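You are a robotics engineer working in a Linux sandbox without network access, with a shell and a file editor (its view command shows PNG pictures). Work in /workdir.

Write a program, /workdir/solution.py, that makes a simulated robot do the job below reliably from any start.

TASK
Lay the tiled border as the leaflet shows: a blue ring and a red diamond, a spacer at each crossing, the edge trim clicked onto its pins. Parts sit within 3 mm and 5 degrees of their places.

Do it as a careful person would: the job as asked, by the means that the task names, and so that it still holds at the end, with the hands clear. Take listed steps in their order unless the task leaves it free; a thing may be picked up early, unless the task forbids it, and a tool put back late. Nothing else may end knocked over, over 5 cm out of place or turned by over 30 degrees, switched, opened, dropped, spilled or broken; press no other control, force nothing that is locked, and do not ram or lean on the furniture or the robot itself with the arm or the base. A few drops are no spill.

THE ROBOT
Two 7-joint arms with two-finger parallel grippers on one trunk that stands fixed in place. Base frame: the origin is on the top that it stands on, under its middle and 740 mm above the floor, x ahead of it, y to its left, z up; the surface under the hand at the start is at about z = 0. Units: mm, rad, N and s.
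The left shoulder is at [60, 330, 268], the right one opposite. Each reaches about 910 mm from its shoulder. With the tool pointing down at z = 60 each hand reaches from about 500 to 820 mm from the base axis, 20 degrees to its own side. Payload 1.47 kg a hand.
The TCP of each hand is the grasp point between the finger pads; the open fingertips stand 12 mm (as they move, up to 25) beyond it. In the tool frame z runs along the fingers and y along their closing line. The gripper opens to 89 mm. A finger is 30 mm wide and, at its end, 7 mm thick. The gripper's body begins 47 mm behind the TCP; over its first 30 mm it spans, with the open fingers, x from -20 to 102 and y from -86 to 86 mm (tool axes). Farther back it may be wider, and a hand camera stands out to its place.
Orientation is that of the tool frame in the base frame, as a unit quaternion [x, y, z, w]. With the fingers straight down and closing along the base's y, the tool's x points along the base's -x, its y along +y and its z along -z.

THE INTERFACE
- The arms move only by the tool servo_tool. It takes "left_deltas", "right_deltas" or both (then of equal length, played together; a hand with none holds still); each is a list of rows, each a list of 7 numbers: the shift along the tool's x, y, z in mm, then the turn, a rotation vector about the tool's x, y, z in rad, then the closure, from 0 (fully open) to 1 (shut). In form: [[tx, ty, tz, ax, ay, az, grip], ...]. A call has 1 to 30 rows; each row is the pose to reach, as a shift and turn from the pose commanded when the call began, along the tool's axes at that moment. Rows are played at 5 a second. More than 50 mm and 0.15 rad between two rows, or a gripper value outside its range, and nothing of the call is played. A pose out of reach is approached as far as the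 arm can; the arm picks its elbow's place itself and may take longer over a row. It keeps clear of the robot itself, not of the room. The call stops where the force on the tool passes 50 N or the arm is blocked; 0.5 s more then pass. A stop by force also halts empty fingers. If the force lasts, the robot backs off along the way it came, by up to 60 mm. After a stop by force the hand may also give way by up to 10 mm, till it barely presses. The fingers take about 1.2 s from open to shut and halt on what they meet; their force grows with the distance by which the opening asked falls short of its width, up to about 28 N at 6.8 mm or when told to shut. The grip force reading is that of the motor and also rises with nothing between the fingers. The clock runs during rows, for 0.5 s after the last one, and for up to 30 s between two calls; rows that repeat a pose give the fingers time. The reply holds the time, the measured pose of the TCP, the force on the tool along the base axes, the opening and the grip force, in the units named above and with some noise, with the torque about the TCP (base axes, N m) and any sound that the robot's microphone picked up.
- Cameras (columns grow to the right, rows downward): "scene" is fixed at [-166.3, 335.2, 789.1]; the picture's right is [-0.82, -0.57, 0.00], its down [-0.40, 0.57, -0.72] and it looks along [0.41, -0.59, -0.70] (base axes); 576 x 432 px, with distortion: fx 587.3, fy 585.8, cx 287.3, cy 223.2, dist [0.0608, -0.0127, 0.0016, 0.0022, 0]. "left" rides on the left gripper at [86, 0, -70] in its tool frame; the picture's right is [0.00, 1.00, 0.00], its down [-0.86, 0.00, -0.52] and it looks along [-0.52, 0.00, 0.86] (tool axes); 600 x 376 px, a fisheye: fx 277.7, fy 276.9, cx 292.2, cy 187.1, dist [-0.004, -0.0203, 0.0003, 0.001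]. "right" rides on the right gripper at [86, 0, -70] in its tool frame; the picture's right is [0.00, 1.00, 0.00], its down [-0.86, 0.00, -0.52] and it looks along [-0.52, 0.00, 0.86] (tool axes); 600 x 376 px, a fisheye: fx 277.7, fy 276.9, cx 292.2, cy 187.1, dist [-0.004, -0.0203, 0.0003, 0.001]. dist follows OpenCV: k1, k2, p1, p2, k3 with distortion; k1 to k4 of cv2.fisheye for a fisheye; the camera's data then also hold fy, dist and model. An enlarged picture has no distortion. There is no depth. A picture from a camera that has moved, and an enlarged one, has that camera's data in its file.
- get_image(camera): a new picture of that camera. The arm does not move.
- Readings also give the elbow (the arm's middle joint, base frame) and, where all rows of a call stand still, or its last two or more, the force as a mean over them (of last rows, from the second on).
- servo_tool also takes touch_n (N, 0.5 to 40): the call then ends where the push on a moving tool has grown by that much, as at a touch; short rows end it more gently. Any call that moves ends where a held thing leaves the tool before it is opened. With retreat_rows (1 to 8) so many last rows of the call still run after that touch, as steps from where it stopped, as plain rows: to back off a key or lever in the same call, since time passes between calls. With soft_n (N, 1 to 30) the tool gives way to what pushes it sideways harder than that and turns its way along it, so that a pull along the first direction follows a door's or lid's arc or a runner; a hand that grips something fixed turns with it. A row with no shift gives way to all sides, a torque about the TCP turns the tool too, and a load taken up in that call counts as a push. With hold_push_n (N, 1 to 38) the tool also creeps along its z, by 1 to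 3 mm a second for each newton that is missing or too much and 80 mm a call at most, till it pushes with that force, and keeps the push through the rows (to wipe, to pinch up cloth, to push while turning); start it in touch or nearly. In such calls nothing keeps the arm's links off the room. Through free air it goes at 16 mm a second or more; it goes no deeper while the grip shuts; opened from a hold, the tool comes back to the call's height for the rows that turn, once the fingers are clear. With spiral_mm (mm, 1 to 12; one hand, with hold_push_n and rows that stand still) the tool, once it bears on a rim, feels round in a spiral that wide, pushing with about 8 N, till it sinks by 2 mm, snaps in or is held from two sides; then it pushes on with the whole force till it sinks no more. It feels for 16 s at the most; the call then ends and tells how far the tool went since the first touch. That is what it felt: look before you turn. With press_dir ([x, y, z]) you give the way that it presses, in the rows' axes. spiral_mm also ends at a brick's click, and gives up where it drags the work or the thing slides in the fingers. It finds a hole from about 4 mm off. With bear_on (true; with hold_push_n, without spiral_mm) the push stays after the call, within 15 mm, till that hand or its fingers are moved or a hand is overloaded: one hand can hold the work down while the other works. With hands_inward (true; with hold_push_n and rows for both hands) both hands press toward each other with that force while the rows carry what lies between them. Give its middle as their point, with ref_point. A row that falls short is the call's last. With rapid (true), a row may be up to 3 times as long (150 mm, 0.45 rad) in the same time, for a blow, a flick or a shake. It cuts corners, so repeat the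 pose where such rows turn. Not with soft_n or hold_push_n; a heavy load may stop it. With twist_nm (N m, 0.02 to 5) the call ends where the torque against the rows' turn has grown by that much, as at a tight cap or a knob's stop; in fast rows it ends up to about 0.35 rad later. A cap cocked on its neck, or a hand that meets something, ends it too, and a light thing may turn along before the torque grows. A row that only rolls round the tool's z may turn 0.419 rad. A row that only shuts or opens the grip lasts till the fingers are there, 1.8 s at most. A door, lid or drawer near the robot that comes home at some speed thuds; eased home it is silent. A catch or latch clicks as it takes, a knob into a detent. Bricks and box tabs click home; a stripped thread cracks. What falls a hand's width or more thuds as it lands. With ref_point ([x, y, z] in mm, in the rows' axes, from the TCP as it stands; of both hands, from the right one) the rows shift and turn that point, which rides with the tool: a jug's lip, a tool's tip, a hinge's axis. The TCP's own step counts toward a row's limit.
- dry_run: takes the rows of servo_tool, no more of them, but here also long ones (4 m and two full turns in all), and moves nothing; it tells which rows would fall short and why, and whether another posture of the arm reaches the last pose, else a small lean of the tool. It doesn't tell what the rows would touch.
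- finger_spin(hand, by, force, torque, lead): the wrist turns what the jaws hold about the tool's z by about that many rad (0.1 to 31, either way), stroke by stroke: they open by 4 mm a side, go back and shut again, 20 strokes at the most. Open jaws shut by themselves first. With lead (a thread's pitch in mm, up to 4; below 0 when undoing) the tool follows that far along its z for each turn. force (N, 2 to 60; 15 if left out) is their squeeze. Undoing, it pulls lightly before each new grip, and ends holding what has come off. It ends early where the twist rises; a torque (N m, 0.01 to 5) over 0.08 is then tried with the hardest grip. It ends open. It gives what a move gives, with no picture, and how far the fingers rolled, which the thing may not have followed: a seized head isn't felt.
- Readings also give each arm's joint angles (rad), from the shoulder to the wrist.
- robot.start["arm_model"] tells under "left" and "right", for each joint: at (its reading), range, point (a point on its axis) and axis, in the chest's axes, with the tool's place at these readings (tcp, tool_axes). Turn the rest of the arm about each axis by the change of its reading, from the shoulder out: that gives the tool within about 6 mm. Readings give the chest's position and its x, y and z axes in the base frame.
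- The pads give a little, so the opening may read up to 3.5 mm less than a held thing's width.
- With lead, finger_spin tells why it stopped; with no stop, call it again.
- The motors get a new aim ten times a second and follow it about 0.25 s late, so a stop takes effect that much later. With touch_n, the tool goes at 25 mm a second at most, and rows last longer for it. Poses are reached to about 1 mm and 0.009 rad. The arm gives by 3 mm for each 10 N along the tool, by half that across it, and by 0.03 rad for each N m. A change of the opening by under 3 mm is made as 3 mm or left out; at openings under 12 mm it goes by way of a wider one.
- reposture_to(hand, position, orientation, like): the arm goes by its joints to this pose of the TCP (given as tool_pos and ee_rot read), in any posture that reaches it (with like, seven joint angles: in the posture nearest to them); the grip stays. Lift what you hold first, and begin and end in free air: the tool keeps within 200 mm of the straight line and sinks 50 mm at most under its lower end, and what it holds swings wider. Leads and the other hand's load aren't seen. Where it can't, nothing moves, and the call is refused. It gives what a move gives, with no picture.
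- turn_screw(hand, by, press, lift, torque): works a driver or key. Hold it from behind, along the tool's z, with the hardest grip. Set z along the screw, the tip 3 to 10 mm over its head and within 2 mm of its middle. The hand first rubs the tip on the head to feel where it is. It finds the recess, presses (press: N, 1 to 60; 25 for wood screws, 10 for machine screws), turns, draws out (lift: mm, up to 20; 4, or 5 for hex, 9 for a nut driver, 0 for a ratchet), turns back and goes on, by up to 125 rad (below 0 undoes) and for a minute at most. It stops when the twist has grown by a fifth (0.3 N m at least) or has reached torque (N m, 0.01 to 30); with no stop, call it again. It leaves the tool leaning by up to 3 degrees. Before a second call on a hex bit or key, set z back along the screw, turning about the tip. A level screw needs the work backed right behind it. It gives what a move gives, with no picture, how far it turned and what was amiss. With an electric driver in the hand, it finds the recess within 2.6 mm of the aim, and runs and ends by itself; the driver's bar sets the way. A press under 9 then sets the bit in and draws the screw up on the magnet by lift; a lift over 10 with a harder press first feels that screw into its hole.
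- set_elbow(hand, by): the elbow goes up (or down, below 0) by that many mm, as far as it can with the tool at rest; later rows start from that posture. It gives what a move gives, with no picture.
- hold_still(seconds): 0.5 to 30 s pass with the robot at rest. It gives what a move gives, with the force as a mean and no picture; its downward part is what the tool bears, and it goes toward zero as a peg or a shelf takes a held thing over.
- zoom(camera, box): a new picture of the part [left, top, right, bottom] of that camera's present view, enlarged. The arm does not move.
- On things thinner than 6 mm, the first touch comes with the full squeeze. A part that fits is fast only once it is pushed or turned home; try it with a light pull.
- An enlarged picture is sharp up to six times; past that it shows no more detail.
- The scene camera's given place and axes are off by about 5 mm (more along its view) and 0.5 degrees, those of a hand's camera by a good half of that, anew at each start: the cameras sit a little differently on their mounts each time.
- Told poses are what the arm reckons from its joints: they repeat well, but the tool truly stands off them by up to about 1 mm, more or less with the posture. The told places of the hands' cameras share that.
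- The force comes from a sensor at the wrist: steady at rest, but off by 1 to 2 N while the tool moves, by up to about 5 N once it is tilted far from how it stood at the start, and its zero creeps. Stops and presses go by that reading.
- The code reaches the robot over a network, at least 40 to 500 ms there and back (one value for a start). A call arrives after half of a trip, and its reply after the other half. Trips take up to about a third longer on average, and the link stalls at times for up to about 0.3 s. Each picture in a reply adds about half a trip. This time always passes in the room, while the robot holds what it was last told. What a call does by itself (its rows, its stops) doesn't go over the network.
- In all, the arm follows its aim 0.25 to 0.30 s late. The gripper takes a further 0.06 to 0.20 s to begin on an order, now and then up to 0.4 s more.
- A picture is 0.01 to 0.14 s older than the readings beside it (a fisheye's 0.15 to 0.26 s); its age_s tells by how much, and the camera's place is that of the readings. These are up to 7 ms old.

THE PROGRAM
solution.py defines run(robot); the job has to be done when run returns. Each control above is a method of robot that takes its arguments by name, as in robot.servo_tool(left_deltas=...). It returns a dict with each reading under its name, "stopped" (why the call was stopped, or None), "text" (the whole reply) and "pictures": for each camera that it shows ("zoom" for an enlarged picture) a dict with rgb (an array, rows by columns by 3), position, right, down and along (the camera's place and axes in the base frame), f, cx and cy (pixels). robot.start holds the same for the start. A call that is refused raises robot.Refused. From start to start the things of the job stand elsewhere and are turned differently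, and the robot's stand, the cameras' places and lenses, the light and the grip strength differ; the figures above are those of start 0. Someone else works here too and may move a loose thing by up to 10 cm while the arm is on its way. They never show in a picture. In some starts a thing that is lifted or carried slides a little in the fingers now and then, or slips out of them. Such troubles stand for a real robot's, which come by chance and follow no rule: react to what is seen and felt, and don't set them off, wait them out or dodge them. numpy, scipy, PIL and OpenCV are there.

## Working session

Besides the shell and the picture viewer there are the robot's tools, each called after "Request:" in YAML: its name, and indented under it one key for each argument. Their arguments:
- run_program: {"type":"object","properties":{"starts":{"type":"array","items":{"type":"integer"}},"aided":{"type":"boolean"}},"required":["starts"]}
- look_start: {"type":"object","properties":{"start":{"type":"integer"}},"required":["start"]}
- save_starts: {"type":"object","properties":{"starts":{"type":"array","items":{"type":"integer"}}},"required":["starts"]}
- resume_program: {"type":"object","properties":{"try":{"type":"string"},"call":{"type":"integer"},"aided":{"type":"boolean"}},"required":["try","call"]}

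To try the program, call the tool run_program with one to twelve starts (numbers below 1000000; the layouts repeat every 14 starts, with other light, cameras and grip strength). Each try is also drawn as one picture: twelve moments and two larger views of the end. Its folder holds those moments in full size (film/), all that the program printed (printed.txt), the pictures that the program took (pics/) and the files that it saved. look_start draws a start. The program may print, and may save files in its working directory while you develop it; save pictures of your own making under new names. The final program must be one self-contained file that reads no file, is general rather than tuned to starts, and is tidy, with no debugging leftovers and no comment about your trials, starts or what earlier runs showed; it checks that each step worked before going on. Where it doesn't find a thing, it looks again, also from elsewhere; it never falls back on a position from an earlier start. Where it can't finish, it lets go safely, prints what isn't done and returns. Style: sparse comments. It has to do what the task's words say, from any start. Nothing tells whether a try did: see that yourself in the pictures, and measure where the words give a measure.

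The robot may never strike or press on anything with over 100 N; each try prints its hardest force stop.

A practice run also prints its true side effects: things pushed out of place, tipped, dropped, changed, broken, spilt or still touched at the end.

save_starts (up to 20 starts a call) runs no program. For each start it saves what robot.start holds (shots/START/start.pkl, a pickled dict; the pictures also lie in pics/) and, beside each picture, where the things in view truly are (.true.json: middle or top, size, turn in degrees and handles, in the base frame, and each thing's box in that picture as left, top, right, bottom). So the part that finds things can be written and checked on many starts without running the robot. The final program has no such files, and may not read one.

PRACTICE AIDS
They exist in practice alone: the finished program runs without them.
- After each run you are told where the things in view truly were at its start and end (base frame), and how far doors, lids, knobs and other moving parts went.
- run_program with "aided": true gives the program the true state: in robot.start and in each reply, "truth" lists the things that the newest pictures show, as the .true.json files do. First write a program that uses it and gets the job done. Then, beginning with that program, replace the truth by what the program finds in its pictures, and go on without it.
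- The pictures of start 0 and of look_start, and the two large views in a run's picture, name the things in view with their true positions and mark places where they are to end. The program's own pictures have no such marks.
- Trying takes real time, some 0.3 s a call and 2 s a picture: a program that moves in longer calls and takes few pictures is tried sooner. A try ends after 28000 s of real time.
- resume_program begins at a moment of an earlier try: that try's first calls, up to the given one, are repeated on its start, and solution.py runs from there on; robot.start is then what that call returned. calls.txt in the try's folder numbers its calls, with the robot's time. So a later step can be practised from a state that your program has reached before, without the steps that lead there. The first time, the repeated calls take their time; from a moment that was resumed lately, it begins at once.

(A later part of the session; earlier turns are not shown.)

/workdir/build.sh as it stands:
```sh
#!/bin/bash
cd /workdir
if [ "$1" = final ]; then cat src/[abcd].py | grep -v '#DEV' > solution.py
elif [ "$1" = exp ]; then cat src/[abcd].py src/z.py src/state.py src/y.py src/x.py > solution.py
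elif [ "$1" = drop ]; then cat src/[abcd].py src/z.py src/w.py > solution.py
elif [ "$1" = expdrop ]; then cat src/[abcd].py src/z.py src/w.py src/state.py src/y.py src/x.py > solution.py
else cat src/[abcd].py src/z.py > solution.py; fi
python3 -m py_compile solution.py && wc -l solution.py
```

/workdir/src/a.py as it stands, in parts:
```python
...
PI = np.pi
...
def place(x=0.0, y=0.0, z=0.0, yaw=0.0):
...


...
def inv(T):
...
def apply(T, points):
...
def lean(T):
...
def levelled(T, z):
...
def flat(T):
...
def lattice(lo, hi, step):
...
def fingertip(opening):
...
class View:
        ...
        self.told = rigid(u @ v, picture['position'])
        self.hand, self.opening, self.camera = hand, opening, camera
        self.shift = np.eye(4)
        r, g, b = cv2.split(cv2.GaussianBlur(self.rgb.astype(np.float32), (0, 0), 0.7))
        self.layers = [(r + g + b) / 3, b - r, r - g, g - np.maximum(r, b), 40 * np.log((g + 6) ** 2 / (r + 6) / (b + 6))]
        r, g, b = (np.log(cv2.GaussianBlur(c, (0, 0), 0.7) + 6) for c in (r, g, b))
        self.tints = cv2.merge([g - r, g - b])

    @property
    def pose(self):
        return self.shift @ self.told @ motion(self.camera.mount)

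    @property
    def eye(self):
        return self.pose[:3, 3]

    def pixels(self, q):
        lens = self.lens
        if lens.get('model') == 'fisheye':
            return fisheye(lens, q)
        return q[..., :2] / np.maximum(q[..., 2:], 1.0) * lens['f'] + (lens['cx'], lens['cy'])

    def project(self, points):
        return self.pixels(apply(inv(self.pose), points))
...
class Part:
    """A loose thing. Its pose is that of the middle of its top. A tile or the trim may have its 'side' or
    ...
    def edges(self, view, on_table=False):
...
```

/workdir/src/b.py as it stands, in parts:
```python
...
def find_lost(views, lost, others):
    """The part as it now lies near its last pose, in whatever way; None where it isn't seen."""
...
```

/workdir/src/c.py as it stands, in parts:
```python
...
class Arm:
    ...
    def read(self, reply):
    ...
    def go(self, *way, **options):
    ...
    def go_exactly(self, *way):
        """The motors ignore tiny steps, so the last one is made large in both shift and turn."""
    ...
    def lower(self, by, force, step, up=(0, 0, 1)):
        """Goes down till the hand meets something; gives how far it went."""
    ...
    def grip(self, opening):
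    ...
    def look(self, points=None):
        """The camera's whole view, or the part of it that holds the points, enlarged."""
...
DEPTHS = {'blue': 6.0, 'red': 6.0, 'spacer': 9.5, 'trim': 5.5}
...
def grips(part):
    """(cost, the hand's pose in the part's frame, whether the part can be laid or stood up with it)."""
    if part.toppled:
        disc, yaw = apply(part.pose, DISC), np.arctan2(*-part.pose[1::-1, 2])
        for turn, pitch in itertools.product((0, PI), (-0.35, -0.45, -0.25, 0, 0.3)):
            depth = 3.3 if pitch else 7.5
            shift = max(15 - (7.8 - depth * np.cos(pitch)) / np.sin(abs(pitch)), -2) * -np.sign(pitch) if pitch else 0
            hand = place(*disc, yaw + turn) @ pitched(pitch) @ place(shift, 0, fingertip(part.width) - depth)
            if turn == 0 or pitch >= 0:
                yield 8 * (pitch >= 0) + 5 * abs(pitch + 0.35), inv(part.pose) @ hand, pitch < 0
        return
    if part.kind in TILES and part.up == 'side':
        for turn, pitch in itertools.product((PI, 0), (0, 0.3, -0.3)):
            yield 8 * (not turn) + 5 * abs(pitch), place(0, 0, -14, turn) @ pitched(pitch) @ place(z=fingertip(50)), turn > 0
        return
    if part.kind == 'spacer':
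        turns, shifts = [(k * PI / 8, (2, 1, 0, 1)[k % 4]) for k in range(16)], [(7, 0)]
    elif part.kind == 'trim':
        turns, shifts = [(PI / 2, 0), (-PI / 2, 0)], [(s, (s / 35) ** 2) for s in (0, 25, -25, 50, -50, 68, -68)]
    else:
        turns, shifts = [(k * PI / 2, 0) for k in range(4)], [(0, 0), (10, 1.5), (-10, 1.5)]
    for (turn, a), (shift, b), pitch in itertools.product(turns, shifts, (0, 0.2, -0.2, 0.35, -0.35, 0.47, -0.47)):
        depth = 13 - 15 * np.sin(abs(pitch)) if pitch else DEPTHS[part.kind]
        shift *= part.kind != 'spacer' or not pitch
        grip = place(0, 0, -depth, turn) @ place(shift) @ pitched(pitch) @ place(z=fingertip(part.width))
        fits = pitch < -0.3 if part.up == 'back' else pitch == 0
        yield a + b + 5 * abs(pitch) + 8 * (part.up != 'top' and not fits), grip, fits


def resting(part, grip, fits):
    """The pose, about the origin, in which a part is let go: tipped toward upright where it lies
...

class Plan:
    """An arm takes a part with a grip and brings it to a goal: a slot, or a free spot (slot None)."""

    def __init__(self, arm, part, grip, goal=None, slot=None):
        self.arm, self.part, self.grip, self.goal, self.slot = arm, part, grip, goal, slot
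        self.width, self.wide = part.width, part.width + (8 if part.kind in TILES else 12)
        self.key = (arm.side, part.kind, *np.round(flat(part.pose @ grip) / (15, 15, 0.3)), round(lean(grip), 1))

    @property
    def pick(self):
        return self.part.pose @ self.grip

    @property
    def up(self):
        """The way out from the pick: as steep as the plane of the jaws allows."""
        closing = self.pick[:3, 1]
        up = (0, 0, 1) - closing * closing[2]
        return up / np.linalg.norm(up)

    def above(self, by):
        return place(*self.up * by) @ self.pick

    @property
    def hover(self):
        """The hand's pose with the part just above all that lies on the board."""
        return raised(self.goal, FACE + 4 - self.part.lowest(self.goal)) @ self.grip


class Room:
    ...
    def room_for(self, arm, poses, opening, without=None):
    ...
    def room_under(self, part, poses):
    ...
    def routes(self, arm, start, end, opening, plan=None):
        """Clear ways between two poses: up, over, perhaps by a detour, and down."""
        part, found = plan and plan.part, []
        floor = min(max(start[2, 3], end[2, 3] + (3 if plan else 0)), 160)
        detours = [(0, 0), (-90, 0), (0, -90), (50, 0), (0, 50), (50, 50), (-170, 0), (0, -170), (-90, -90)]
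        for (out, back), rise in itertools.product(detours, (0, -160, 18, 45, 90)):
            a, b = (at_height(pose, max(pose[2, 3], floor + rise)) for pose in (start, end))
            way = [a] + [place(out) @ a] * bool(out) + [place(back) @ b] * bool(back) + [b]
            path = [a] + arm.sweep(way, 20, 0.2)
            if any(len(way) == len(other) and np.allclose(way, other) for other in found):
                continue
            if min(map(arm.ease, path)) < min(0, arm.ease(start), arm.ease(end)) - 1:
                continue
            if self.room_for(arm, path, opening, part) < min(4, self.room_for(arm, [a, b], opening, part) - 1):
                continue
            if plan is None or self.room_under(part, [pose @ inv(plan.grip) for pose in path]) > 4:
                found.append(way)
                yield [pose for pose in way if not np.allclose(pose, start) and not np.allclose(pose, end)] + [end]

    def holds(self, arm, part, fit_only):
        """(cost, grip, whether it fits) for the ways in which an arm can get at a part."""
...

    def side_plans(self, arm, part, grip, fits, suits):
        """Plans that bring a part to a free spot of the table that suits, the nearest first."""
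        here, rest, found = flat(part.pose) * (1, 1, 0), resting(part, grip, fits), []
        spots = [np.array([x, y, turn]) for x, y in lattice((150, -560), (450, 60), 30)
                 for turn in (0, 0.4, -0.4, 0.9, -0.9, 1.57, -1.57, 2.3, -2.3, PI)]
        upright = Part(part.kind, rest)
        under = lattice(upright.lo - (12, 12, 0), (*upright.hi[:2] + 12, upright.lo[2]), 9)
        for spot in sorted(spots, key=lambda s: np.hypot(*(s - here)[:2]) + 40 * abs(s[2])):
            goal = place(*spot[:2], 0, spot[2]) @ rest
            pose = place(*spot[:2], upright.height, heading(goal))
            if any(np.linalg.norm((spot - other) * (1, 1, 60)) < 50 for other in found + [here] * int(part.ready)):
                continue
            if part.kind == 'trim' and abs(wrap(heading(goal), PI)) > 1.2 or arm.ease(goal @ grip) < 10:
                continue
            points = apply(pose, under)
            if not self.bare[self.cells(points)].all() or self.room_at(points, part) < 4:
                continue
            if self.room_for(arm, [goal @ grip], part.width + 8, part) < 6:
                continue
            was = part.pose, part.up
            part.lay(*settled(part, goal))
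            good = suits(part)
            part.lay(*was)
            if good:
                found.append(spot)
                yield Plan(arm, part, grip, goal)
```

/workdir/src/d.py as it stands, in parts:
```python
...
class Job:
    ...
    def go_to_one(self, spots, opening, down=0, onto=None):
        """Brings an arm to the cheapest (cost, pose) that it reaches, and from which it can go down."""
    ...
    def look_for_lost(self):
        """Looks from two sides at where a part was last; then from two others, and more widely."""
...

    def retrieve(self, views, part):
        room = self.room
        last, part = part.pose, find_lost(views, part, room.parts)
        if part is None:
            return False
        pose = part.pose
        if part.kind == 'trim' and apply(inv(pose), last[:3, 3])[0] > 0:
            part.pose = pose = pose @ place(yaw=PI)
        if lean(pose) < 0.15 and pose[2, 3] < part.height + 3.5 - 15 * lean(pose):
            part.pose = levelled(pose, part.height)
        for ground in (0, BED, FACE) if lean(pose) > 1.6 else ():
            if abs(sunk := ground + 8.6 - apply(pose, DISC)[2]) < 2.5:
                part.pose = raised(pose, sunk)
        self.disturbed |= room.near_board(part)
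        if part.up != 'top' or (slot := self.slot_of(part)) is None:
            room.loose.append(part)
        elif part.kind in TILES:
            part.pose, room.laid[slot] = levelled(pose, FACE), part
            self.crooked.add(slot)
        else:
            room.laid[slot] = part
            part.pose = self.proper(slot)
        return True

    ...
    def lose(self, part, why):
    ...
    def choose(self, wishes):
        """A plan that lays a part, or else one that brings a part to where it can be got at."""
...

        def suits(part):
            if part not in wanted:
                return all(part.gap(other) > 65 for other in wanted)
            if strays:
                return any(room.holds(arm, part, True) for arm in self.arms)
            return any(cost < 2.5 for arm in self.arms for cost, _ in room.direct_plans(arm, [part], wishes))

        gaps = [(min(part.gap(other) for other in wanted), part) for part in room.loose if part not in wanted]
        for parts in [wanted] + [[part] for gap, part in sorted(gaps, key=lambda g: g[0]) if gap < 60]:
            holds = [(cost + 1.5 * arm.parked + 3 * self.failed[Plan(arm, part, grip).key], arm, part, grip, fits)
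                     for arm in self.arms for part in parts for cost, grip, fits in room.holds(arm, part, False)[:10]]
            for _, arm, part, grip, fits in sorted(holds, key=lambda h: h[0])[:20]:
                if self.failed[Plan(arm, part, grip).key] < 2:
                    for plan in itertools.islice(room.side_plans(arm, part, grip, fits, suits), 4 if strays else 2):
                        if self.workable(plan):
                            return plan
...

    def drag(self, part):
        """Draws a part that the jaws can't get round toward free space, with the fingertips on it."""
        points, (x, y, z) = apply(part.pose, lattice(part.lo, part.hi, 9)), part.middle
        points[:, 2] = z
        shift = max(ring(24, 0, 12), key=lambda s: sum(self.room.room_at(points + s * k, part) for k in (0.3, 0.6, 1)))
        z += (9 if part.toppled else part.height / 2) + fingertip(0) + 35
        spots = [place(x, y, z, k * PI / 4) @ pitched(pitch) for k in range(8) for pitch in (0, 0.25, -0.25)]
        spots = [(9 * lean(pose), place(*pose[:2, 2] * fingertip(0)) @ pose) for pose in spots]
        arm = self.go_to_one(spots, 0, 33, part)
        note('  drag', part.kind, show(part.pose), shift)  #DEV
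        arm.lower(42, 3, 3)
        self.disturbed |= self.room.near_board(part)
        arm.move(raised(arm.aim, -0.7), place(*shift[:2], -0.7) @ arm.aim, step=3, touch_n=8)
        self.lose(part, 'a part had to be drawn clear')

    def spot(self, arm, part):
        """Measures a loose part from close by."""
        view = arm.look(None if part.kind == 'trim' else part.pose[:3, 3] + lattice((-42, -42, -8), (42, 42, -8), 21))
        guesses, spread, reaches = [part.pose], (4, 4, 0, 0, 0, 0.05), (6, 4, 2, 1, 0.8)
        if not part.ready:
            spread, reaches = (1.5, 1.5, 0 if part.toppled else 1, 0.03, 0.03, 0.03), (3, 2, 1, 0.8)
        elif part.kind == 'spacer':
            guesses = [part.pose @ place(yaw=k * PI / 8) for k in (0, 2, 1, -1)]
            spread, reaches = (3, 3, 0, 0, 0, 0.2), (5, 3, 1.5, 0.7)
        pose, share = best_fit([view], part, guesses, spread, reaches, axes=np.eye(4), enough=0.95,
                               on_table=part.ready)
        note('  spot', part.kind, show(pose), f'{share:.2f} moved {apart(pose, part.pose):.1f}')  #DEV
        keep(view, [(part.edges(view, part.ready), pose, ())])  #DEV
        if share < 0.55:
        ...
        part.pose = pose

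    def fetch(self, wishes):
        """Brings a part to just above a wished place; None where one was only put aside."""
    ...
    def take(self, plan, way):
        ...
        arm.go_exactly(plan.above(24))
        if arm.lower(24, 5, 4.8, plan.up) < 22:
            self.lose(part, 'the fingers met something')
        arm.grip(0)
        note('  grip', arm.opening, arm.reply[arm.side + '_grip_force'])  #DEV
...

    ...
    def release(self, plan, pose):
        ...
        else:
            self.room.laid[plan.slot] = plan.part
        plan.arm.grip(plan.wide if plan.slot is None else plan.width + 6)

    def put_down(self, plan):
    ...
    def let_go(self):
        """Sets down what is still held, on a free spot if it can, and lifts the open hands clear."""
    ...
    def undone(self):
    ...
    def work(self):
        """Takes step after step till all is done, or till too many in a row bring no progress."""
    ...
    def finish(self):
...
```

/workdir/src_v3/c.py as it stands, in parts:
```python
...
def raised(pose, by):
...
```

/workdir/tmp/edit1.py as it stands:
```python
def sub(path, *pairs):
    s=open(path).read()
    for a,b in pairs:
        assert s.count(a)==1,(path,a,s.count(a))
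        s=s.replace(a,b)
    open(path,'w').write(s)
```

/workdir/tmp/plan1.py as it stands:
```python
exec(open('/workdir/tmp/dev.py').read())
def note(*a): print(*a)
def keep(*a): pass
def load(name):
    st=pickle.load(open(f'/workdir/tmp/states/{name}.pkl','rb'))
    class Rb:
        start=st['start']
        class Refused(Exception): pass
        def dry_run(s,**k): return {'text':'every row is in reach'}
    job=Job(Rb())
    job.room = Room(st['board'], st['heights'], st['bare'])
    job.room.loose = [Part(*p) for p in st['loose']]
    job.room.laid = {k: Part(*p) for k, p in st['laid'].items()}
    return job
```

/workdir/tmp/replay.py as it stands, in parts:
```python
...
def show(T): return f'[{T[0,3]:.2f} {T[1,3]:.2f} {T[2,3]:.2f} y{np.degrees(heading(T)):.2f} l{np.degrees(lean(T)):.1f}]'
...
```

View /workdir/tmp/g1.png

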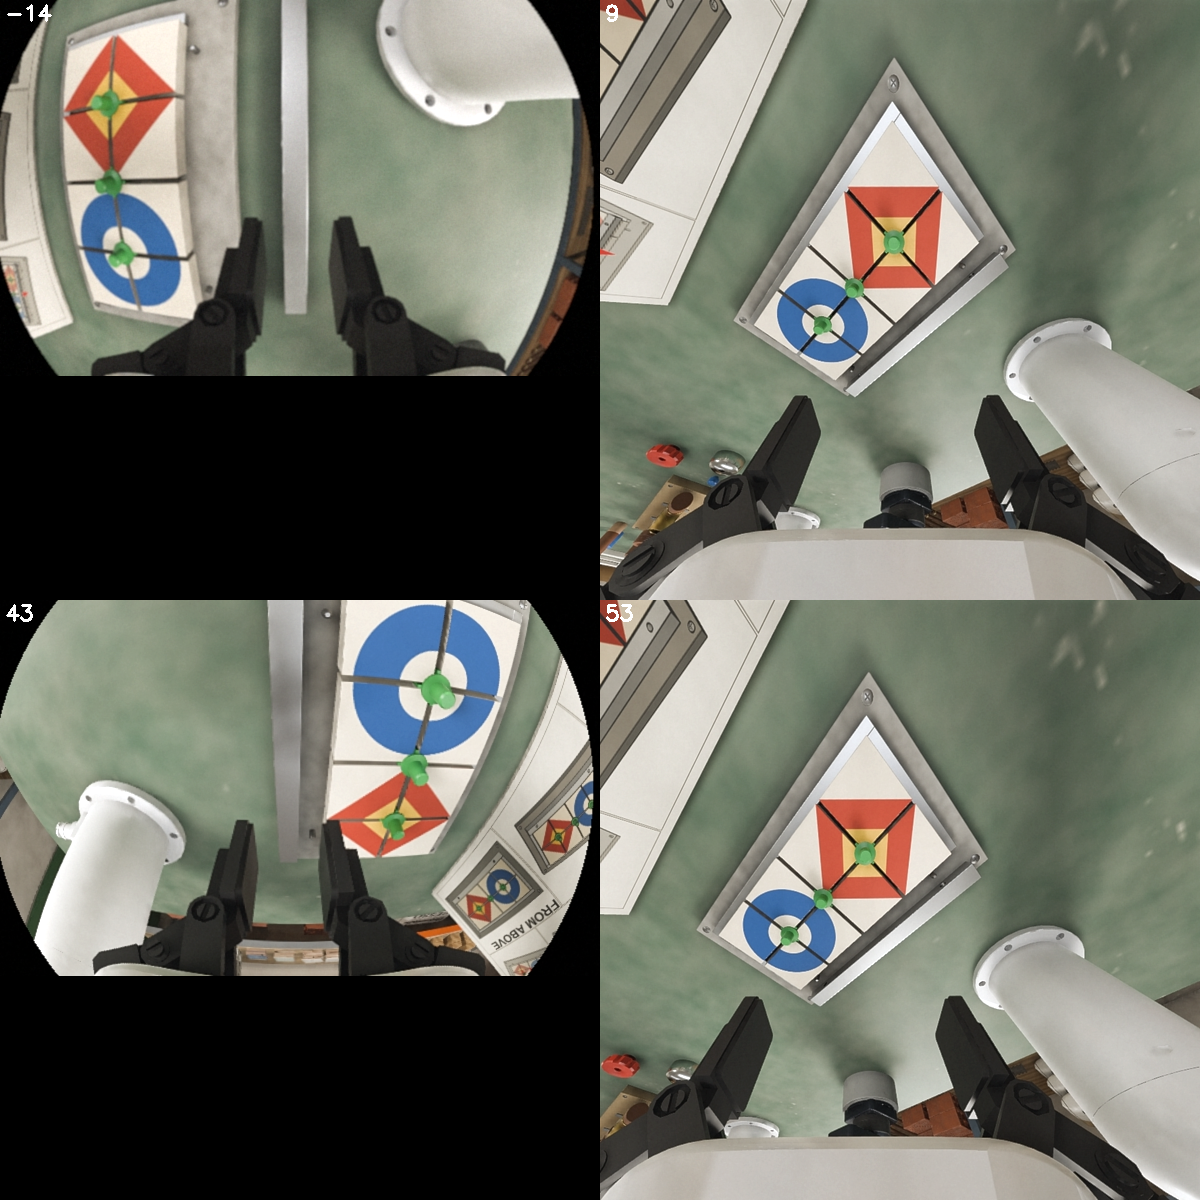

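```bash
cd /workdir; cp src/x.py src/x_std.py.txt
python3 - <<'EOF'
exec(open('/workdir/tmp/edit1.py').read())
sub('src/c.py',("depth = 13 - 15 * np.sin(abs(pitch)) if pitch else DEPTHS[part.kind]","depth = min(part.height, 16) - 3 - 15 * np.sin(abs(pitch)) if pitch else DEPTHS[part.kind]"))
sub('src/d.py',("""        if arm.lower(24, 5, 4.8, plan.up) < 22:
            self.lose(part, 'the fingers met something')
""","""        short = 24 - arm.lower(24, 5, 4.8, plan.up)
        if short > (2 if part.ready else 5):
            self.lose(part, 'the fingers met something')
        if short > 2:
            plan.grip = inv(part.pose) @ arm.aim
"""))
EOF
cat > src/x.py <<'EOF'


def roll(job, trim, sign):
    room = job.room
    frame = levelled(trim.pose, trim.pose[2, 3] - 14) @ place(yaw=PI * (sign < 0))
    spots = [(0, frame @ place(8 + 3 - 16, 0, 10.5 + fingertip(32) + 60, yaw)) for yaw in (PI / 2, -PI / 2)]
    arm = job.go_to_one(spots, 32, 60)
    was = trim.pose
    job.spot(arm, trim)
    move = levelled(trim.pose, 0) @ inv(levelled(was, 0))
    frame, low = move @ frame, move @ raised(arm.aim, -60)
    arm.go_exactly(raised(low, 20))
    note('lower', arm.lower(20, 4, 4))
    for x, z in ((-5.5, 0), (-9.5, 4), (-14.5, 7), (-20.5, 8.5), (-26, 8.5)):
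        arm.move(place(*frame[:3, :3] @ (x, 0, z)) @ low, step=2)
        note('rolling', show(arm.pose), arm.force)
        arm.look(trim.pose[:3, 3] + lattice((-42, -42, -8), (42, 42, -8), 21))
    arm.go(raised(arm.aim, 60))
    room.loose.remove(trim)
    job.lost = trim
    job.look_for_lost()
    note('now', [(p.up, show(p.pose)) for p in room.loose])


def experiment(job):
    job.let_go()
    job.look_for_lost()
    room = job.room
    trim = room.loose[0]
    for k in range(4):
        if trim.pose[2, 3] < 18:
            break
        try:
            job.fetch([])
        except Trouble as t:
            note('TROUBLE', t)
            job.let_go()
            if job.lost: job.look_for_lost()
        trim = room.loose[0]
    note('trim', show(trim.pose))
    roll(job, trim, 1)
    if room.loose and room.loose[0].up == 'top':
        job.work()
    job.finish()
    print(job.undone())
EOF
./build.sh exp
```

```text
1963 solution.py
```

Request:
resume_program:
  try: "020_start43"
  call: 775

```text
start 43: the program ran to its end; ended at 1072 s after 24 calls; force stops 0; side effects: none; picture: runs/023_start43/film.png
truly, at the start (base frame, mm): blue cement tile middle [373.0, -44.0, 8.0], turned 1.0 degrees; blue cement tile middle [370.0, -543.0, 8.0], turned -89.0 degrees; blue cement tile middle [288.0, 73.0, 8.0], turned 82.0 degrees; blue cement tile middle [219.0, -443.0, 8.0], turned -177.0 degrees; red cement tile middle [373.0, -466.0, 8.0], turned 86.0 degrees; red cement tile middle [266.0, -6.0, 8.0], turned 176.0 degrees; red cement tile middle [294.0, -430.0, 8.0], turned 1.0 degrees; red cement tile middle [385.0, 53.0, 8.0], turned -94.0 degrees; green cross spacer middle [202.0, -70.0, 13.0], turned -54.0 degrees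; green cross spacer middle [107.0, -22.0, 13.0], turned -75.0 degrees; green cross spacer middle [143.0, 91.0, 13.0], turned -64.0 degrees; front edge trim middle [196.0, -228.0, 8.0], turned -90.0 degrees; leaflet middle [533.0, -273.0, 133.0], turned -91.0 degrees; red handwheel middle [360.0, 230.0, 11.0], turned -90.0 degrees; chrome cover dome middle [275.0, 190.0, 12.0], turned -90.0 degrees
truly, at the end (base frame, mm): blue cement tile middle [332.0, -150.0, 20.0], turned -180.0 degrees; blue cement tile middle [278.0, -150.0, 20.0], turned -90.0 degrees; blue cement tile middle [332.0, -203.0, 20.0], turned 90.0 degrees; blue cement tile middle [279.0, -203.0, 20.0], turned 0.0 degrees; red cement tile middle [279.0, -310.0, 20.0], turned 0.0 degrees; red cement tile middle [332.0, -310.0, 20.0], turned 90.0 degrees; red cement tile middle [332.0, -257.0, 20.0], turned 180.0 degrees; red cement tile middle [278.0, -257.0, 20.0], turned -90.0 degrees; green cross spacer middle [306.0, -284.0, 32.0], turned -90.0 degrees; green cross spacer middle [306.0, -177.0, 32.0], turned -90.0 degrees; green cross spacer middle [306.0, -230.0, 32.0], turned -90.0 degrees; front edge trim middle [180.0, -235.0, 7.0], turned -90.0 degrees; red handwheel middle [360.0, 230.0, 11.0], turned -90.0 degrees; chrome cover dome middle [275.0, 190.0, 12.0], turned -90.0 degrees; blue index button middle [270.0, 275.0, 7.0], turned -90.0 degrees; brass bonnet middle [190.0, 205.0, 29.0], turned -90.0 degrees
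Traceback (most recent call last):
  File "solution.py", line 1890, in run
    try: _run(r)
         ~~~~^^^
  File "solution.py", line 1918, in _run
    experiment(restore(robot))
    ~~~~~~~~~~^^^^^^^^^^^^^^^^
  File "solution.py", line 1959, in experiment
    roll(job, trim, 1)
    ~~~~^^^^^^^^^^^^^^
  File "solution.py", line 1925, in roll
    arm = job.go_to_one(spots, 32, 60)
  File "solution.py", line 1172, in go_to_one
    raise Trouble('a place is out of reach')
<run_path>.Trouble: a place is out of reach
```

```bash
cd /workdir
python3 - <<'EOF'
exec(open('/workdir/tmp/edit1.py').read())
sub('src/c.py',("""        fits = pitch < -0.3 if part.up == 'back' else pitch == 0
        yield a + b + 5 * abs(pitch) + 8 * (part.up != 'top' and not fits), grip, fits
""","""        fits = pitch < -0.3 if part.up == 'back' else pitch == 0 and part.up == 'top'
        yield a + b + 5 * abs(pitch) + 8 * (part.up == 'back' and not fits), grip, fits
"""),
("""    def side_plans(self""","""    def tipping_poses(self, arms, trim):
        \"\"\"The hand's poses from which a finger can tip the trim from its side onto its foot.\"\"\"
        if trim.pose[2, 3] > trim.height + 2.5 or self.room_under(trim, [levelled(trim.pose, 18) @ place(-17)]) < 3:
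            return []
        starts = [levelled(trim.pose, 10.5) @ place(-3, 0, fingertip(28), turn) for turn in (PI / 2, -PI / 2)]
        return [start for start in starts for arm in arms for way in [tipping_way(trim, start)]
                if min(map(arm.ease, way)) > 10 and self.room_for(arm, [start, *way], 28, trim) > 2]

    def side_plans(self"""),
("""class Plan:
""","""def tipping_way(trim, start):
    \"\"\"The finger meets the trim's top and rises along the arc of its upper edge.\"\"\"
    across = levelled(trim.pose, 0)[:3, 0]
    return [place(*-far * across[:2], up) @ start for far, up in ((5.5, 0), (9.5, 4), (14.5, 7), (20.5, 8.5), (26, 8.5))]


class Plan:
"""))
sub('src/d.py',("""            if strays:
                return any(room.holds(arm, part, True) for arm in self.arms)
""","""            if part.kind == 'trim' and part.up == 'side':
                return bool(room.tipping_poses(self.arms, part))
            if strays:
                return any(room.holds(arm, part, True) for arm in self.arms)
"""),
("""        gaps = [(min(""","""        for part in strays:
            if part.kind == 'trim' and part.up == 'side' and suits(part):
                return self.tip(part)
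        gaps = [(min("""),
("""    def drag(self, part):""","""    def tip(self, trim):
        arm = self.go_to_one([(0, raised(pose, 65)) for pose in self.room.tipping_poses(self.arms, trim)], 28, 65)
        start = inv(levelled(trim.pose, 0)) @ raised(arm.aim, -65)
        self.spot(arm, trim)
        start = levelled(trim.pose, 0) @ start
        arm.go_exactly(raised(start, 20))
        if arm.lower(20, 4, 4) > 18:
            for pose in tipping_way(trim, start):  #DEV
                arm.move(pose, step=2); note('rolling', show(arm.pose), arm.force); arm.look()  #DEV
            #arm.move(*tipping_way(trim, start), step=2)
        self.lose(trim, 'the trim had to be tipped upright')

    def drag(self, part):"""),
("""        if part.kind == 'trim' and apply(inv(pose), last[:3, 3])[0] > 0:
            part.pose = pose = pose @ place(yaw=PI)
""","""        top = last.pose[:3, 0] if last.up == 'side' else pose[:3, 3] - last.pose[:3, 3]
        if part.kind == 'trim' and top[:2] @ pose[:2, 0] < 0:
            part.pose = pose = pose @ place(yaw=PI)
"""),
("""    def retrieve(self, views, part):
        room = self.room
        last, part = part.pose, find_lost(views, part, room.parts)
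""","""    def retrieve(self, views, last):
        room = self.room
        part = find_lost(views, last, room.parts)
"""))
EOF
cat > src/x.py <<'EOF'


def experiment(job):
    job.let_go()
    job.work()
    job.finish()
    print(job.undone())
EOF
./build.sh exp; cat > tmp/p1.py <<'EOF'
exec(open('/workdir/tmp/plan1.py').read())
import time
job=load('020_start43_775'); room=job.room
for pose in (place(227,-232,26,0), place(180,-235,14,PI), place(180,-235,14,0)):
  part=Part('trim',pose,'side'); room.loose=[part]; t=time.time()
  p=job.choose([]); print(p.arm.side,show(p.pick),show(p.goal),time.time()-t)
EOF
sed -i 's/def dry_run/def servo_tool(s,**k): return s.start\n        def dry_run/; s/    return job/    job.use=lambda a:None\n    return job/' tmp/plan1.py; python3 tmp/p1.py
```

```text
1957 solution.py
right [227.00 -207.00 45.69 yaw -90.00 lean 0.00] [180.00 -146.67 14.00 yaw 0.00 lean 0.00] 0.09357833862304688
right [180.00 -205.00 30.66 yaw -90.00 lean 11.46] [180.00 -176.19 14.00 yaw 180.00 lean 0.00] 0.05566668510437012
right [180.00 -205.00 30.66 yaw -90.00 lean 11.46] [180.00 -146.67 14.00 yaw 0.00 lean 0.00] 0.06942987442016602
```

Request:
resume_program:
  try: "020_start43"
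  call: 775

```text
start 43: the program ran to its end; ended at 1422 s after 314 calls; force stops 0; side effects: none; picture: runs/024_start43/film.png
truly, at the start (base frame, mm): blue cement tile middle [373.0, -44.0, 8.0], turned 1.0 degrees; blue cement tile middle [370.0, -543.0, 8.0], turned -89.0 degrees; blue cement tile middle [288.0, 73.0, 8.0], turned 82.0 degrees; blue cement tile middle [219.0, -443.0, 8.0], turned -177.0 degrees; red cement tile middle [373.0, -466.0, 8.0], turned 86.0 degrees; red cement tile middle [266.0, -6.0, 8.0], turned 176.0 degrees; red cement tile middle [294.0, -430.0, 8.0], turned 1.0 degrees; red cement tile middle [385.0, 53.0, 8.0], turned -94.0 degrees; green cross spacer middle [202.0, -70.0, 13.0], turned -54.0 degrees; green cross spacer middle [107.0, -22.0, 13.0], turned -75.0 degrees; green cross spacer middle [143.0, 91.0, 13.0], turned -64.0 degrees; front edge trim middle [196.0, -228.0, 8.0], turned -90.0 degrees; leaflet middle [533.0, -273.0, 133.0], turned -91.0 degrees; red handwheel middle [360.0, 230.0, 11.0], turned -90.0 degrees; chrome cover dome middle [275.0, 190.0, 12.0], turned -90.0 degrees
truly, at the end (base frame, mm): blue cement tile middle [332.0, -150.0, 20.0], turned -180.0 degrees; blue cement tile middle [278.0, -150.0, 20.0], turned -90.0 degrees; blue cement tile middle [332.0, -203.0, 20.0], turned 90.0 degrees; blue cement tile middle [278.0, -203.0, 20.0], turned 0.0 degrees; red cement tile middle [279.0, -310.0, 20.0], turned 0.0 degrees; red cement tile middle [332.0, -310.0, 20.0], turned 90.0 degrees; red cement tile middle [332.0, -257.0, 20.0], turned 180.0 degrees; red cement tile middle [278.0, -257.0, 20.0], turned -90.0 degrees; green cross spacer middle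 [306.0, -284.0, 32.0], turned -90.0 degrees; green cross spacer middle [306.0, -177.0, 32.0], turned -90.0 degrees; green cross spacer middle [306.0, -230.0, 32.0], turned -89.0 degrees; front edge trim middle [180.0, -176.0, 7.0], turned -86.0 degrees; red handwheel middle [360.0, 230.0, 11.0], turned -90.0 degrees; chrome cover dome middle [275.0, 190.0, 12.0], turned -90.0 degrees; blue index button middle [270.0, 275.0, 7.0], turned -90.0 degrees; brass bonnet middle [190.0, 205.0, 29.0], turned -90.0 degrees
Setback: the trim had to be tipped upright
Setback: the trim had to be tipped upright
Setback: the trim had to be tipped upright
Setback: the trim had to be tipped upright
Setback: the trim had to be tipped upright
Setback: the trim had to be tipped upright
Setback: the trim had to be tipped upright
Setback: the trim had to be tipped upright
Setback: the trim had to be tipped upright
['the trim', 'the last check']
```

```bash
cd /workdir; cut -c1-200 runs/024*/log.txt | head -70
```

```text
  0 resumed at 1027.3 1027.3
  9   lost trim top 13 None 0.6
  9   lost trim side 40 [227.49 -230.06 26.58 y0.36 l1.7] 0.88
 11 plan right trim [227.49 -230.06 26.58 y-179.64 l1.7] pick [227.90 -229.63 46.26 y-89.64 l1.7] -> None [180.00 -176.19 14.00 y-179.64 l0.0]
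 14   spot trim [226.51 -230.21 26.58 y-179.98 l1.1] 0.99 moved 1.0
 18   grip 16.0 28.1
 27   spot trim [181.26 -176.18 14.15 y-179.28 l0.4] 0.88 moved 1.3
 30 rolling [189.90 -175.80 35.50 y-89.19 l0.1] [-0.6  0.   0.5]
 32 rolling [194.20 -175.70 39.00 y-89.19 l0.1] [-0.4  0.1  0.5]
 34 rolling [198.70 -176.10 42.30 y-89.19 l0.1] [-0.7  0.3  0.5]
 36 rolling [204.80 -176.30 43.30 y-89.19 l0.1] [-0.6 -0.4  0.2]
 38 rolling [211.00 -175.90 43.30 y-89.19 l0.1] [-0.7 -0.1  0.4]
 39 TROUBLE the trim had to be tipped upright 
 46   lost trim top 17 None 0.6
 46   lost trim side 1 [186.62 -177.73 14.09 y-179.04 l1.9] 0.91
 50   spot trim [186.42 -177.77 14.25 y-178.96 l0.5] 0.94 moved 0.2
 53 rolling [194.80 -178.10 35.20 y-88.70 l0.2] [-0.9  0.   0.3]
 55 rolling [199.50 -177.30 39.50 y-88.70 l0.2] [-0.7  0.3  0.1]
 57 rolling [204.10 -177.20 42.70 y-88.70 l0.2] [-0.9 -0.2  0.3]
 59 rolling [210.40 -177.00 43.60 y-88.79 l0.2] [-0.4  0.   0.3]
 61 rolling [215.70 -177.20 43.40 y-88.70 l0.2] [-0.4 -0.2  0.6]
 62 TROUBLE the trim had to be tipped upright 
 69   lost trim top 17 None 0.6
 69   lost trim side 1 [192.97 -177.47 14.08 y-178.29 l1.3] 0.88
 71 plan right trim [192.97 -177.47 14.00 y-178.29 l0.0] pick [192.97 -177.47 33.69 y-88.29 l0.0] -> None [180.00 -176.19 14.00 y-178.29 l0.0]
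 75   elbow right [ 131.  -598.1] [-34.9, -502.9, 491.0]
 76   spot trim [192.01 -177.56 13.89 y-178.34 l0.8] 0.87 moved 1.0
 80   grip 16.0 27.9
 89   spot trim [181.60 -176.16 14.10 y-177.98 l0.5] 0.88 moved 1.6
 92 rolling [190.50 -175.90 35.50 y-87.73 l0.1] [-0.4 -0.4  0.5]
 94 rolling [194.40 -175.80 39.80 y-87.73 l0.1] [-0.9 -0.3  0.6]
 96 rolling [199.60 -174.90 42.90 y-87.73 l0.3] [-0.6 -0.2  0.4]
 98 rolling [205.60 -175.20 44.10 y-87.73 l0.1] [-0.9 -0.2  0.4]
100 rolling [211.40 -174.90 44.20 y-87.73 l0.1] [-0.6 -0.4  0.4]
101 TROUBLE the trim had to be tipped upright 
108   lost trim top 17 None 0.6
108   lost trim side 1 [187.41 -176.16 13.96 y-177.61 l2.1] 0.9
112   spot trim [187.02 -176.40 14.05 y-177.60 l0.6] 0.94 moved 0.5
115 rolling [195.80 -175.50 35.50 y-87.73 l0.2] [-1.2 -0.5  0.3]
117 rolling [200.30 -175.10 40.00 y-87.57 l0.3] [-0.5 -0.1  0.4]
119 rolling [205.20 -175.50 42.40 y-87.57 l0.3] [-1.2  0.   0.3]
121 rolling [211.20 -175.30 44.20 y-87.73 l0.3] [-1.  -0.1  0.6]
123 rolling [216.50 -174.90 44.10 y-87.73 l0.3] [-1.  -0.2  0.4]
124 TROUBLE the trim had to be tipped upright 
131   lost trim top 17 None 0.6
131   lost trim side 1 [193.13 -175.89 13.94 y-177.14 l1.5] 0.87
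133 plan right trim [193.13 -175.89 14.00 y-177.14 l0.0] pick [191.88 -150.92 33.69 y-87.14 l0.0] -> None [180.00 -176.19 14.00 y-177.14 l0.0]
137   elbow right [ 155.  -569.1] [11.0, -495.0, 511.2]
138   spot trim [191.50 -175.98 13.88 y-177.29 l0.6] 0.88 moved 1.6
142   grip 16.0 27.8
151   spot trim [180.83 -176.28 14.13 y-176.61 l0.6] 0.88 moved 0.8
154 rolling [189.10 -175.60 35.10 y-86.44 l0.3] [-1.   0.   0.4]
156 rolling [193.10 -175.60 39.90 y-86.44 l0.1] [-0.7 -0.2  0.3]
158 rolling [198.00 -175.00 43.20 y-86.44 l0.1] [-0.4 -0.1  0.5]
160 rolling [204.20 -174.90 44.00 y-86.44 l0.3] [-0.8 -0.1  0.5]
162 rolling [209.80 -174.80 43.90 y-86.44 l0.1] [-0.7 -0.2  0.5]
163 TROUBLE the trim had to be tipped upright 
170   lost trim top 17 None 0.6
170   lost trim side 1 [186.58 -175.29 13.90 y-176.23 l2.1] 0.9
172 plan right trim [186.58 -175.29 14.00 y-176.23 l0.0] pick [184.94 -150.34 33.69 y-86.23 l0.0] -> None [180.00 -176.19 14.00 y-176.23 l0.0]
176   elbow right [  57.  -528.1] [12.0, -499.9, 508.1]
177   spot trim [186.30 -175.44 13.95 y-176.18 l0.5] 0.88 moved 0.3
181   grip 16.0 28.0
190   spot trim [180.63 -176.31 14.21 y-176.26 l0.5] 0.91 moved 0.6
193 rolling [189.50 -176.20 36.10 y-86.27 l0.1] [-0.5 -0.3  0.4]
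195 rolling [193.00 -175.40 40.50 y-86.27 l0.0] [-0.8 -0.2  0.2]
197 rolling [197.70 -175.10 42.70 y-86.27 l0.1] [-0.9 -0.2  0.4]
199 rolling [203.80 -175.40 44.70 y-86.27 l0.1] [-0.7  0.   0.5]
201 rolling [209.20 -174.70 44.30 y-86.27 l0.1] [-0.4 -0.2  0.6]
202 TROUBLE the trim had to be tipped upright 
```

```bash
cd /workdir
python3 - <<'EOF'
import re
exec(open('/workdir/tmp/edit1.py').read())
c=open('src/c.py').read()
c=c[:c.index("    def tipping_poses(")]+c[c.index("    def side_plans(self"):]
c=c[:c.index("def tipping_way(")]+c[c.index("class Plan:"):]
open('src/c.py','w').write(c)
d=open('src/d.py').read()
d=d[:d.index("    def tip(self")]+d[d.index("    def drag(self"):]
open('src/d.py','w').write(d)
sub('src/d.py',("""            if part.kind == 'trim' and part.up == 'side':
                return bool(room.tipping_poses(self.arms, part))
""",""),("""        for part in strays:
            if part.kind == 'trim' and part.up == 'side' and suits(part):
                return self.tip(part)
""",""),
("""        plan.arm.grip(plan.wide if plan.slot is None else plan.width + 6)
""","""        rolled = abs(plan.arm.aim[2, 1]) > 0.5
        plan.arm.grip(plan.width + 3 if rolled else plan.wide if plan.slot is None else plan.width + 6)
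"""))
sub('src/c.py',("""        fits = pitch < -0.3 if part.up == 'back' else pitch == 0 and part.up == 'top'
        yield a + b + 5 * abs(pitch) + 8 * (part.up == 'back' and not fits), grip, fits
""","""        fits = pitch < -0.3 if part.up == 'back' else pitch == 0
        yield a + b + 5 * abs(pitch) + 8 * (part.up != 'top' and not fits), grip, fits
"""),
("if pitch else DEPTHS[part.kind]","if pitch else DEPTHS[part.kind] / (1 + (part.up == 'side'))"),
("if self.room_for(arm, [goal @ grip], part.width + 8, part) < 6:","if self.room_for(arm, [raised(goal @ grip, 4)], part.width + 8, part) < 6:"),
("""for other in found + [here] * int(part.ready)):""","""for other in found + [here] * (lean(rest) < 0.3 and flat_now)):"""),
("""        upright = Part(part.kind, rest)
""","""        upright, flat_now = Part(part.kind, rest), abs(part.pose[2, 3] - part.height) < 2.5 and lean(part.pose) < 0.1
"""))
EOF
./build.sh exp; python3 tmp/p1.py
```

```text
1927 solution.pyTraceback (most recent call last):
  File "/workdir/tmp/p1.py", line 6, in <module>
    p=job.choose([]); print(p.arm.side,show(p.pick),show(p.goal),time.time()-t)
  File "/workdir/src/d.py", line 301, in choose
    for plan in itertools.islice(room.side_plans(arm, part, grip, fits, suits), 4 if strays else 2):
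                ~~~~~~~~~~~~~~~~^^^^^^^^^^^^^^^^^^^^^^^^^^^^^^^^^^^^^^^^^^^^^^^^^^^^^^^^^^^^^^^^^^^
  File "/workdir/src/c.py", line 387, in side_plans
    if any(np.linalg.norm((spot - other) * (1, 1, 60)) < 50 for other in found + [here] * (lean(rest) < 0.3 and flat_now)):
                                                                                 ~~~~~~~^~~~~~~~~~~~~~~~~~~~~~~~~~~~~~~~~
TypeError: can't multiply sequence by non-int of type 'numpy.bool'
```

```bash
cd /workdir
python3 - <<'EOF'
exec(open('/workdir/tmp/edit1.py').read())
sub('src/c.py',("""for other in found + [here] * (lean(rest) < 0.3 and flat_now)):""","""for other in found):"""),
("""        upright, flat_now = Part(part.kind, rest), abs(part.pose[2, 3] - part.height) < 2.5 and lean(part.pose) < 0.1
""","""        upright = Part(part.kind, rest)
"""),
("""        here, rest, found = flat(part.pose) * (1, 1, 0), resting(part, grip, fits), []
""","""        here, rest = flat(part.pose) * (1, 1, 0), resting(part, grip, fits)
        found = [here] if part.grounded and lean(rest) < 0.3 else []
"""))
sub('src/a.py',("""    @property
    def ready(self):
        \"\"\"Whether it stands on the table the right way up.\"\"\"
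        return self.up == 'top' and lean(self.pose) < 1e-3 and abs(self.pose[2, 3] - self.height) < 0.1
""","""    @property
    def grounded(self):
        return lean(self.pose) < 1e-3 and abs(self.pose[2, 3] - self.height) < 0.1

    @property
    def ready(self):
        return self.grounded and self.up == 'top'
"""))
sub('src/d.py',("""        if not part.ready:
            spread, reaches = (1.5""","""        if not part.grounded:
            spread, reaches = (1.5"""),
("""enough=0.95,
                               on_table=part.ready)""","""enough=0.95,
                               on_table=part.grounded)"""),
("part.edges(view, part.ready)","part.edges(view, part.grounded)"),
("if short > (2 if part.ready else 5):","if short > (2 if part.grounded else 5):"))
EOF
./build.sh exp; python3 tmp/p1.py
```

```text
1931 solution.py
right [227.00 -207.00 48.44 yaw -90.00 lean 0.00] [174.57 -114.85 15.33 yaw -22.92 lean 57.30] 0.15265417098999023
right [180.00 -167.00 36.44 yaw -90.00 lean 0.00] [155.43 -144.37 15.33 yaw -157.08 lean 57.30] 0.10444140434265137
left [180.00 -167.00 36.44 yaw 90.00 lean 0.00] [174.11 -205.71 15.33 yaw 0.00 lean 57.30] 0.0692594051361084
```

```bash
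cd /workdir
python3 - <<'EOF'
exec(open('/workdir/tmp/edit1.py').read())
sub('src/c.py',("""            points = apply(pose, under)
""","""            if lean(goal) > 0.3 and apply(goal @ grip, (0, 0, 250))[0] < 150:
                continue
            points = apply(pose, under)
"""))
EOF
./build.sh exp; python3 tmp/p1.py
```

```text
1933 solution.py
right [227.00 -207.00 48.44 yaw -90.00 lean 0.00] [414.11 -58.10 15.33 yaw 0.00 lean 57.30] 0.2795894145965576
right [180.00 -167.00 36.44 yaw -90.00 lean 0.00] [155.43 -144.37 15.33 yaw -157.08 lean 57.30] 0.10377240180969238
left [180.00 -167.00 36.44 yaw 90.00 lean 0.00] [414.11 -58.10 15.33 yaw 0.00 lean 57.30] 0.16679167747497559
```

Request:
resume_program:
  try: "020_start43"
  call: 775

```text
start 43: the program ran to its end; ended at 1517 s after 279 calls; force stops 0; side effects: none; picture: runs/025_start43/film.png
truly, at the start (base frame, mm): blue cement tile middle [373.0, -44.0, 8.0], turned 1.0 degrees; blue cement tile middle [370.0, -543.0, 8.0], turned -89.0 degrees; blue cement tile middle [288.0, 73.0, 8.0], turned 82.0 degrees; blue cement tile middle [219.0, -443.0, 8.0], turned -177.0 degrees; red cement tile middle [373.0, -466.0, 8.0], turned 86.0 degrees; red cement tile middle [266.0, -6.0, 8.0], turned 176.0 degrees; red cement tile middle [294.0, -430.0, 8.0], turned 1.0 degrees; red cement tile middle [385.0, 53.0, 8.0], turned -94.0 degrees; green cross spacer middle [202.0, -70.0, 13.0], turned -54.0 degrees; green cross spacer middle [107.0, -22.0, 13.0], turned -75.0 degrees; green cross spacer middle [143.0, 91.0, 13.0], turned -64.0 degrees; front edge trim middle [196.0, -228.0, 8.0], turned -90.0 degrees; leaflet middle [533.0, -273.0, 133.0], turned -91.0 degrees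; red handwheel middle [360.0, 230.0, 11.0], turned -90.0 degrees; chrome cover dome middle [275.0, 190.0, 12.0], turned -90.0 degrees
truly, at the end (base frame, mm): blue cement tile middle [332.0, -150.0, 20.0], turned -180.0 degrees; blue cement tile middle [278.0, -150.0, 20.0], turned -90.0 degrees; blue cement tile middle [332.0, -203.0, 20.0], turned 90.0 degrees; blue cement tile middle [278.0, -203.0, 20.0], turned 0.0 degrees; red cement tile middle [279.0, -310.0, 20.0], turned 0.0 degrees; red cement tile middle [332.0, -310.0, 20.0], turned 90.0 degrees; red cement tile middle [332.0, -257.0, 20.0], turned 180.0 degrees; red cement tile middle [278.0, -257.0, 20.0], turned -90.0 degrees; green cross spacer middle [306.0, -284.0, 32.0], turned -90.0 degrees; green cross spacer middle [306.0, -177.0, 32.0], turned -90.0 degrees; green cross spacer middle [306.0, -230.0, 32.0], turned -89.0 degrees; front edge trim middle [143.0, 3.0, 7.0], turned -112.0 degrees; red handwheel middle [360.0, 230.0, 11.0], turned -90.0 degrees; chrome cover dome middle [275.0, 190.0, 12.0], turned -90.0 degrees; blue index button middle [270.0, 275.0, 7.0], turned -90.0 degrees; brass bonnet middle [190.0, 205.0, 29.0], turned -90.0 degrees
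Setback: the right arm was stopped on its way
['the trim', 'the last check']
```

```bash
cd /workdir; cut -c1-200 runs/025*/log.txt | head -70
```

```text
  0 resumed at 1027.3 1027.3
  9   lost trim top 12 None 0.6
  9   lost trim side 40 [226.91 -232.09 25.25 y-0.01 l1.5] 0.88
 11 plan right trim [226.91 -232.09 25.25 y179.99 l1.5] pick [227.47 -207.26 47.87 y-90.01 l1.5] -> None [185.89 -87.62 15.33 y179.99 l57.3]
 14   spot trim [226.61 -232.05 25.44 y179.95 l1.4] 0.97 moved 0.3
 18   grip 16.0 28.2
 31   lost trim top 9 None 0.6
 31   lost trim side 40 [173.06 -87.30 13.41 y0.01 l1.2] 0.9
 33 plan right trim [173.06 -87.30 14.00 y-179.99 l0.0] pick [173.06 -87.30 36.44 y-89.99 l0.0] -> None [185.89 -58.09 15.33 y-179.99 l57.3]
 36   spot trim [173.17 -86.04 14.00 y179.98 l0.0] 0.87 moved 1.3
 40   grip 16.0 28.4
 53   lost trim top 7 None 0.6
 53   lost trim side 40 [172.66 -58.81 13.22 y0.49 l1.1] 0.9
 55 plan right trim [172.66 -58.81 14.00 y-179.51 l0.0] pick [172.66 -58.81 36.44 y-89.51 l0.0] -> None [185.89 -58.05 15.33 y-179.51 l57.3]
 58   spot trim [172.54 -58.56 14.00 y-179.71 l0.0] 0.91 moved 0.3
 62   grip 16.0 27.6
 75   lost trim top 11 None 0.6
 75   lost trim side 40 [172.28 -58.71 13.43 y1.09 l0.8] 0.9
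 77 plan right trim [172.28 -58.71 14.00 y-178.91 l0.0] pick [172.28 -58.71 36.44 y-88.91 l0.0] -> None [185.89 -57.98 15.33 y-178.91 l57.3]
 80   spot trim [172.54 -58.22 14.00 y-179.03 l0.0] 0.88 moved 0.6
 84   grip 16.0 27.9
 97   lost trim top 15 None 0.6
 97   lost trim side 40 [172.53 -58.23 14.34 y1.62 l1.0] 0.88
 99 plan right trim [172.53 -58.23 14.00 y-178.38 l0.0] pick [171.82 -33.24 36.44 y-88.38 l0.0] -> None [185.89 -57.93 15.33 y-178.38 l57.3]
103   spot trim [171.87 -57.71 14.00 y-178.48 l0.0] 0.94 moved 0.8
107   grip 16.0 27.7
120   lost trim top 12 None 0.6
120   lost trim side 40 [172.50 -57.89 13.12 y1.04 l1.0] 0.9
122 plan right trim [172.50 -57.89 14.00 y-178.96 l0.0] pick [172.50 -57.89 36.44 y-88.96 l0.0] -> None [185.89 -57.99 15.33 y-178.96 l57.3]
125   spot trim [172.54 -57.30 14.00 y-179.05 l0.0] 0.90 moved 0.6
129   grip 16.0 28.2
142   lost trim top 16 None 0.6
142   lost trim side 40 [173.38 -58.61 14.01 y1.14 l0.9] 0.89
144 plan right trim [173.38 -58.61 14.00 y-178.86 l0.0] pick [172.88 -33.62 36.44 y-88.86 l0.0] -> None [185.89 -57.98 15.33 y-178.86 l57.3]
147   spot trim [173.24 -58.45 14.00 y-179.05 l0.0] 0.94 moved 0.2
151   grip 16.0 28.3
164   lost trim top 9 None 0.6
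164   lost trim side 40 [172.59 -57.69 13.45 y0.64 l1.1] 0.9
167 plan right trim [172.59 -57.69 14.00 y-179.36 l0.0] pick [172.87 -82.69 36.44 y90.64 l0.0] -> None [155.45 -1.28 15.33 y157.73 l57.3]
170   elbow right [-204.8 -274. ] [-18.0, -395.9, 548.1]
171   spot trim [172.58 -57.59 14.00 y-179.57 l0.0] 0.85 moved 0.1
175   grip 16.0 27.8
188   lost trim top 5 None 0.6
188   lost trim side 40 [143.67 4.61 13.97 y-21.96 l1.0] 0.89
190 plan right trim [143.67 4.61 14.00 y158.04 l0.0] pick [143.67 4.61 36.44 y-111.96 l0.0] -> None [155.46 -1.25 15.33 y158.04 l57.3]
193   spot trim [143.56 5.31 14.00 y158.14 l0.0] 0.72 moved 0.7
197   grip 16.0 27.5
199   cut right [171.10 -7.40 71.30 y-112.01 l53.6] aim [172.97 -8.31 58.42 y-111.96 l57.3] [-0.7, 0.0, 0.2] stopped in row 8 (right hand): the held thing left the tool; the commanded pose is now the 
199 TROUBLE the right arm was stopped on its way 
208   lost trim top 4 None 0.6
208   lost trim side 1 None 0.6
208   lost trim side 40 [143.03 3.26 13.58 y-22.21 l1.2] 0.9
210 plan right trim [143.03 3.26 14.00 y157.79 l0.0] pick [133.58 -19.88 36.44 y-112.21 l0.0] -> None [155.45 -1.27 15.33 y157.79 l57.3]
213   spot trim [143.00 3.82 14.00 y157.40 l0.0] 0.90 moved 0.6
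217   grip 16.0 27.8
230   lost trim top 5 None 0.6
230   lost trim side 40 [143.10 3.86 14.28 y-21.77 l1.0] 0.9
232 plan right trim [143.10 3.86 14.00 y158.23 l0.0] pick [152.37 27.07 36.44 y-111.77 l0.0] -> None [155.47 -1.23 15.33 y158.23 l57.3]
235   spot trim [143.14 4.35 14.00 y158.25 l0.0] 0.86 moved 0.5
239   grip 16.0 27.6
253   lost trim top 5 None 0.6
253   lost trim side 40 [143.14 3.83 13.99 y-22.37 l1.0] 0.91
255 plan right trim [143.14 3.83 14.00 y157.63 l0.0] pick [133.62 -19.29 36.44 y-112.37 l0.0] -> None [155.45 -1.29 15.33 y157.63 l57.3]
258   spot trim [143.12 4.40 14.00 y157.60 l0.0] 0.73 moved 0.6
262   grip 16.0 27.5
275   lost trim top 7 None 0.6
275   lost trim side 40 [144.07 2.63 14.56 y-21.78 l0.9] 0.91
279   elbow right [ -88.  -302.1] [-41.1, -260.9, 539.0]
279 END sim [1516.7] real 632 cpu 116 {'servo_tool': (163, 378), 'dry_run': (76, 100), 'zoom': (26, 23), 'get_image': (12, 11), 'set_elbow': (2, 3)}
```

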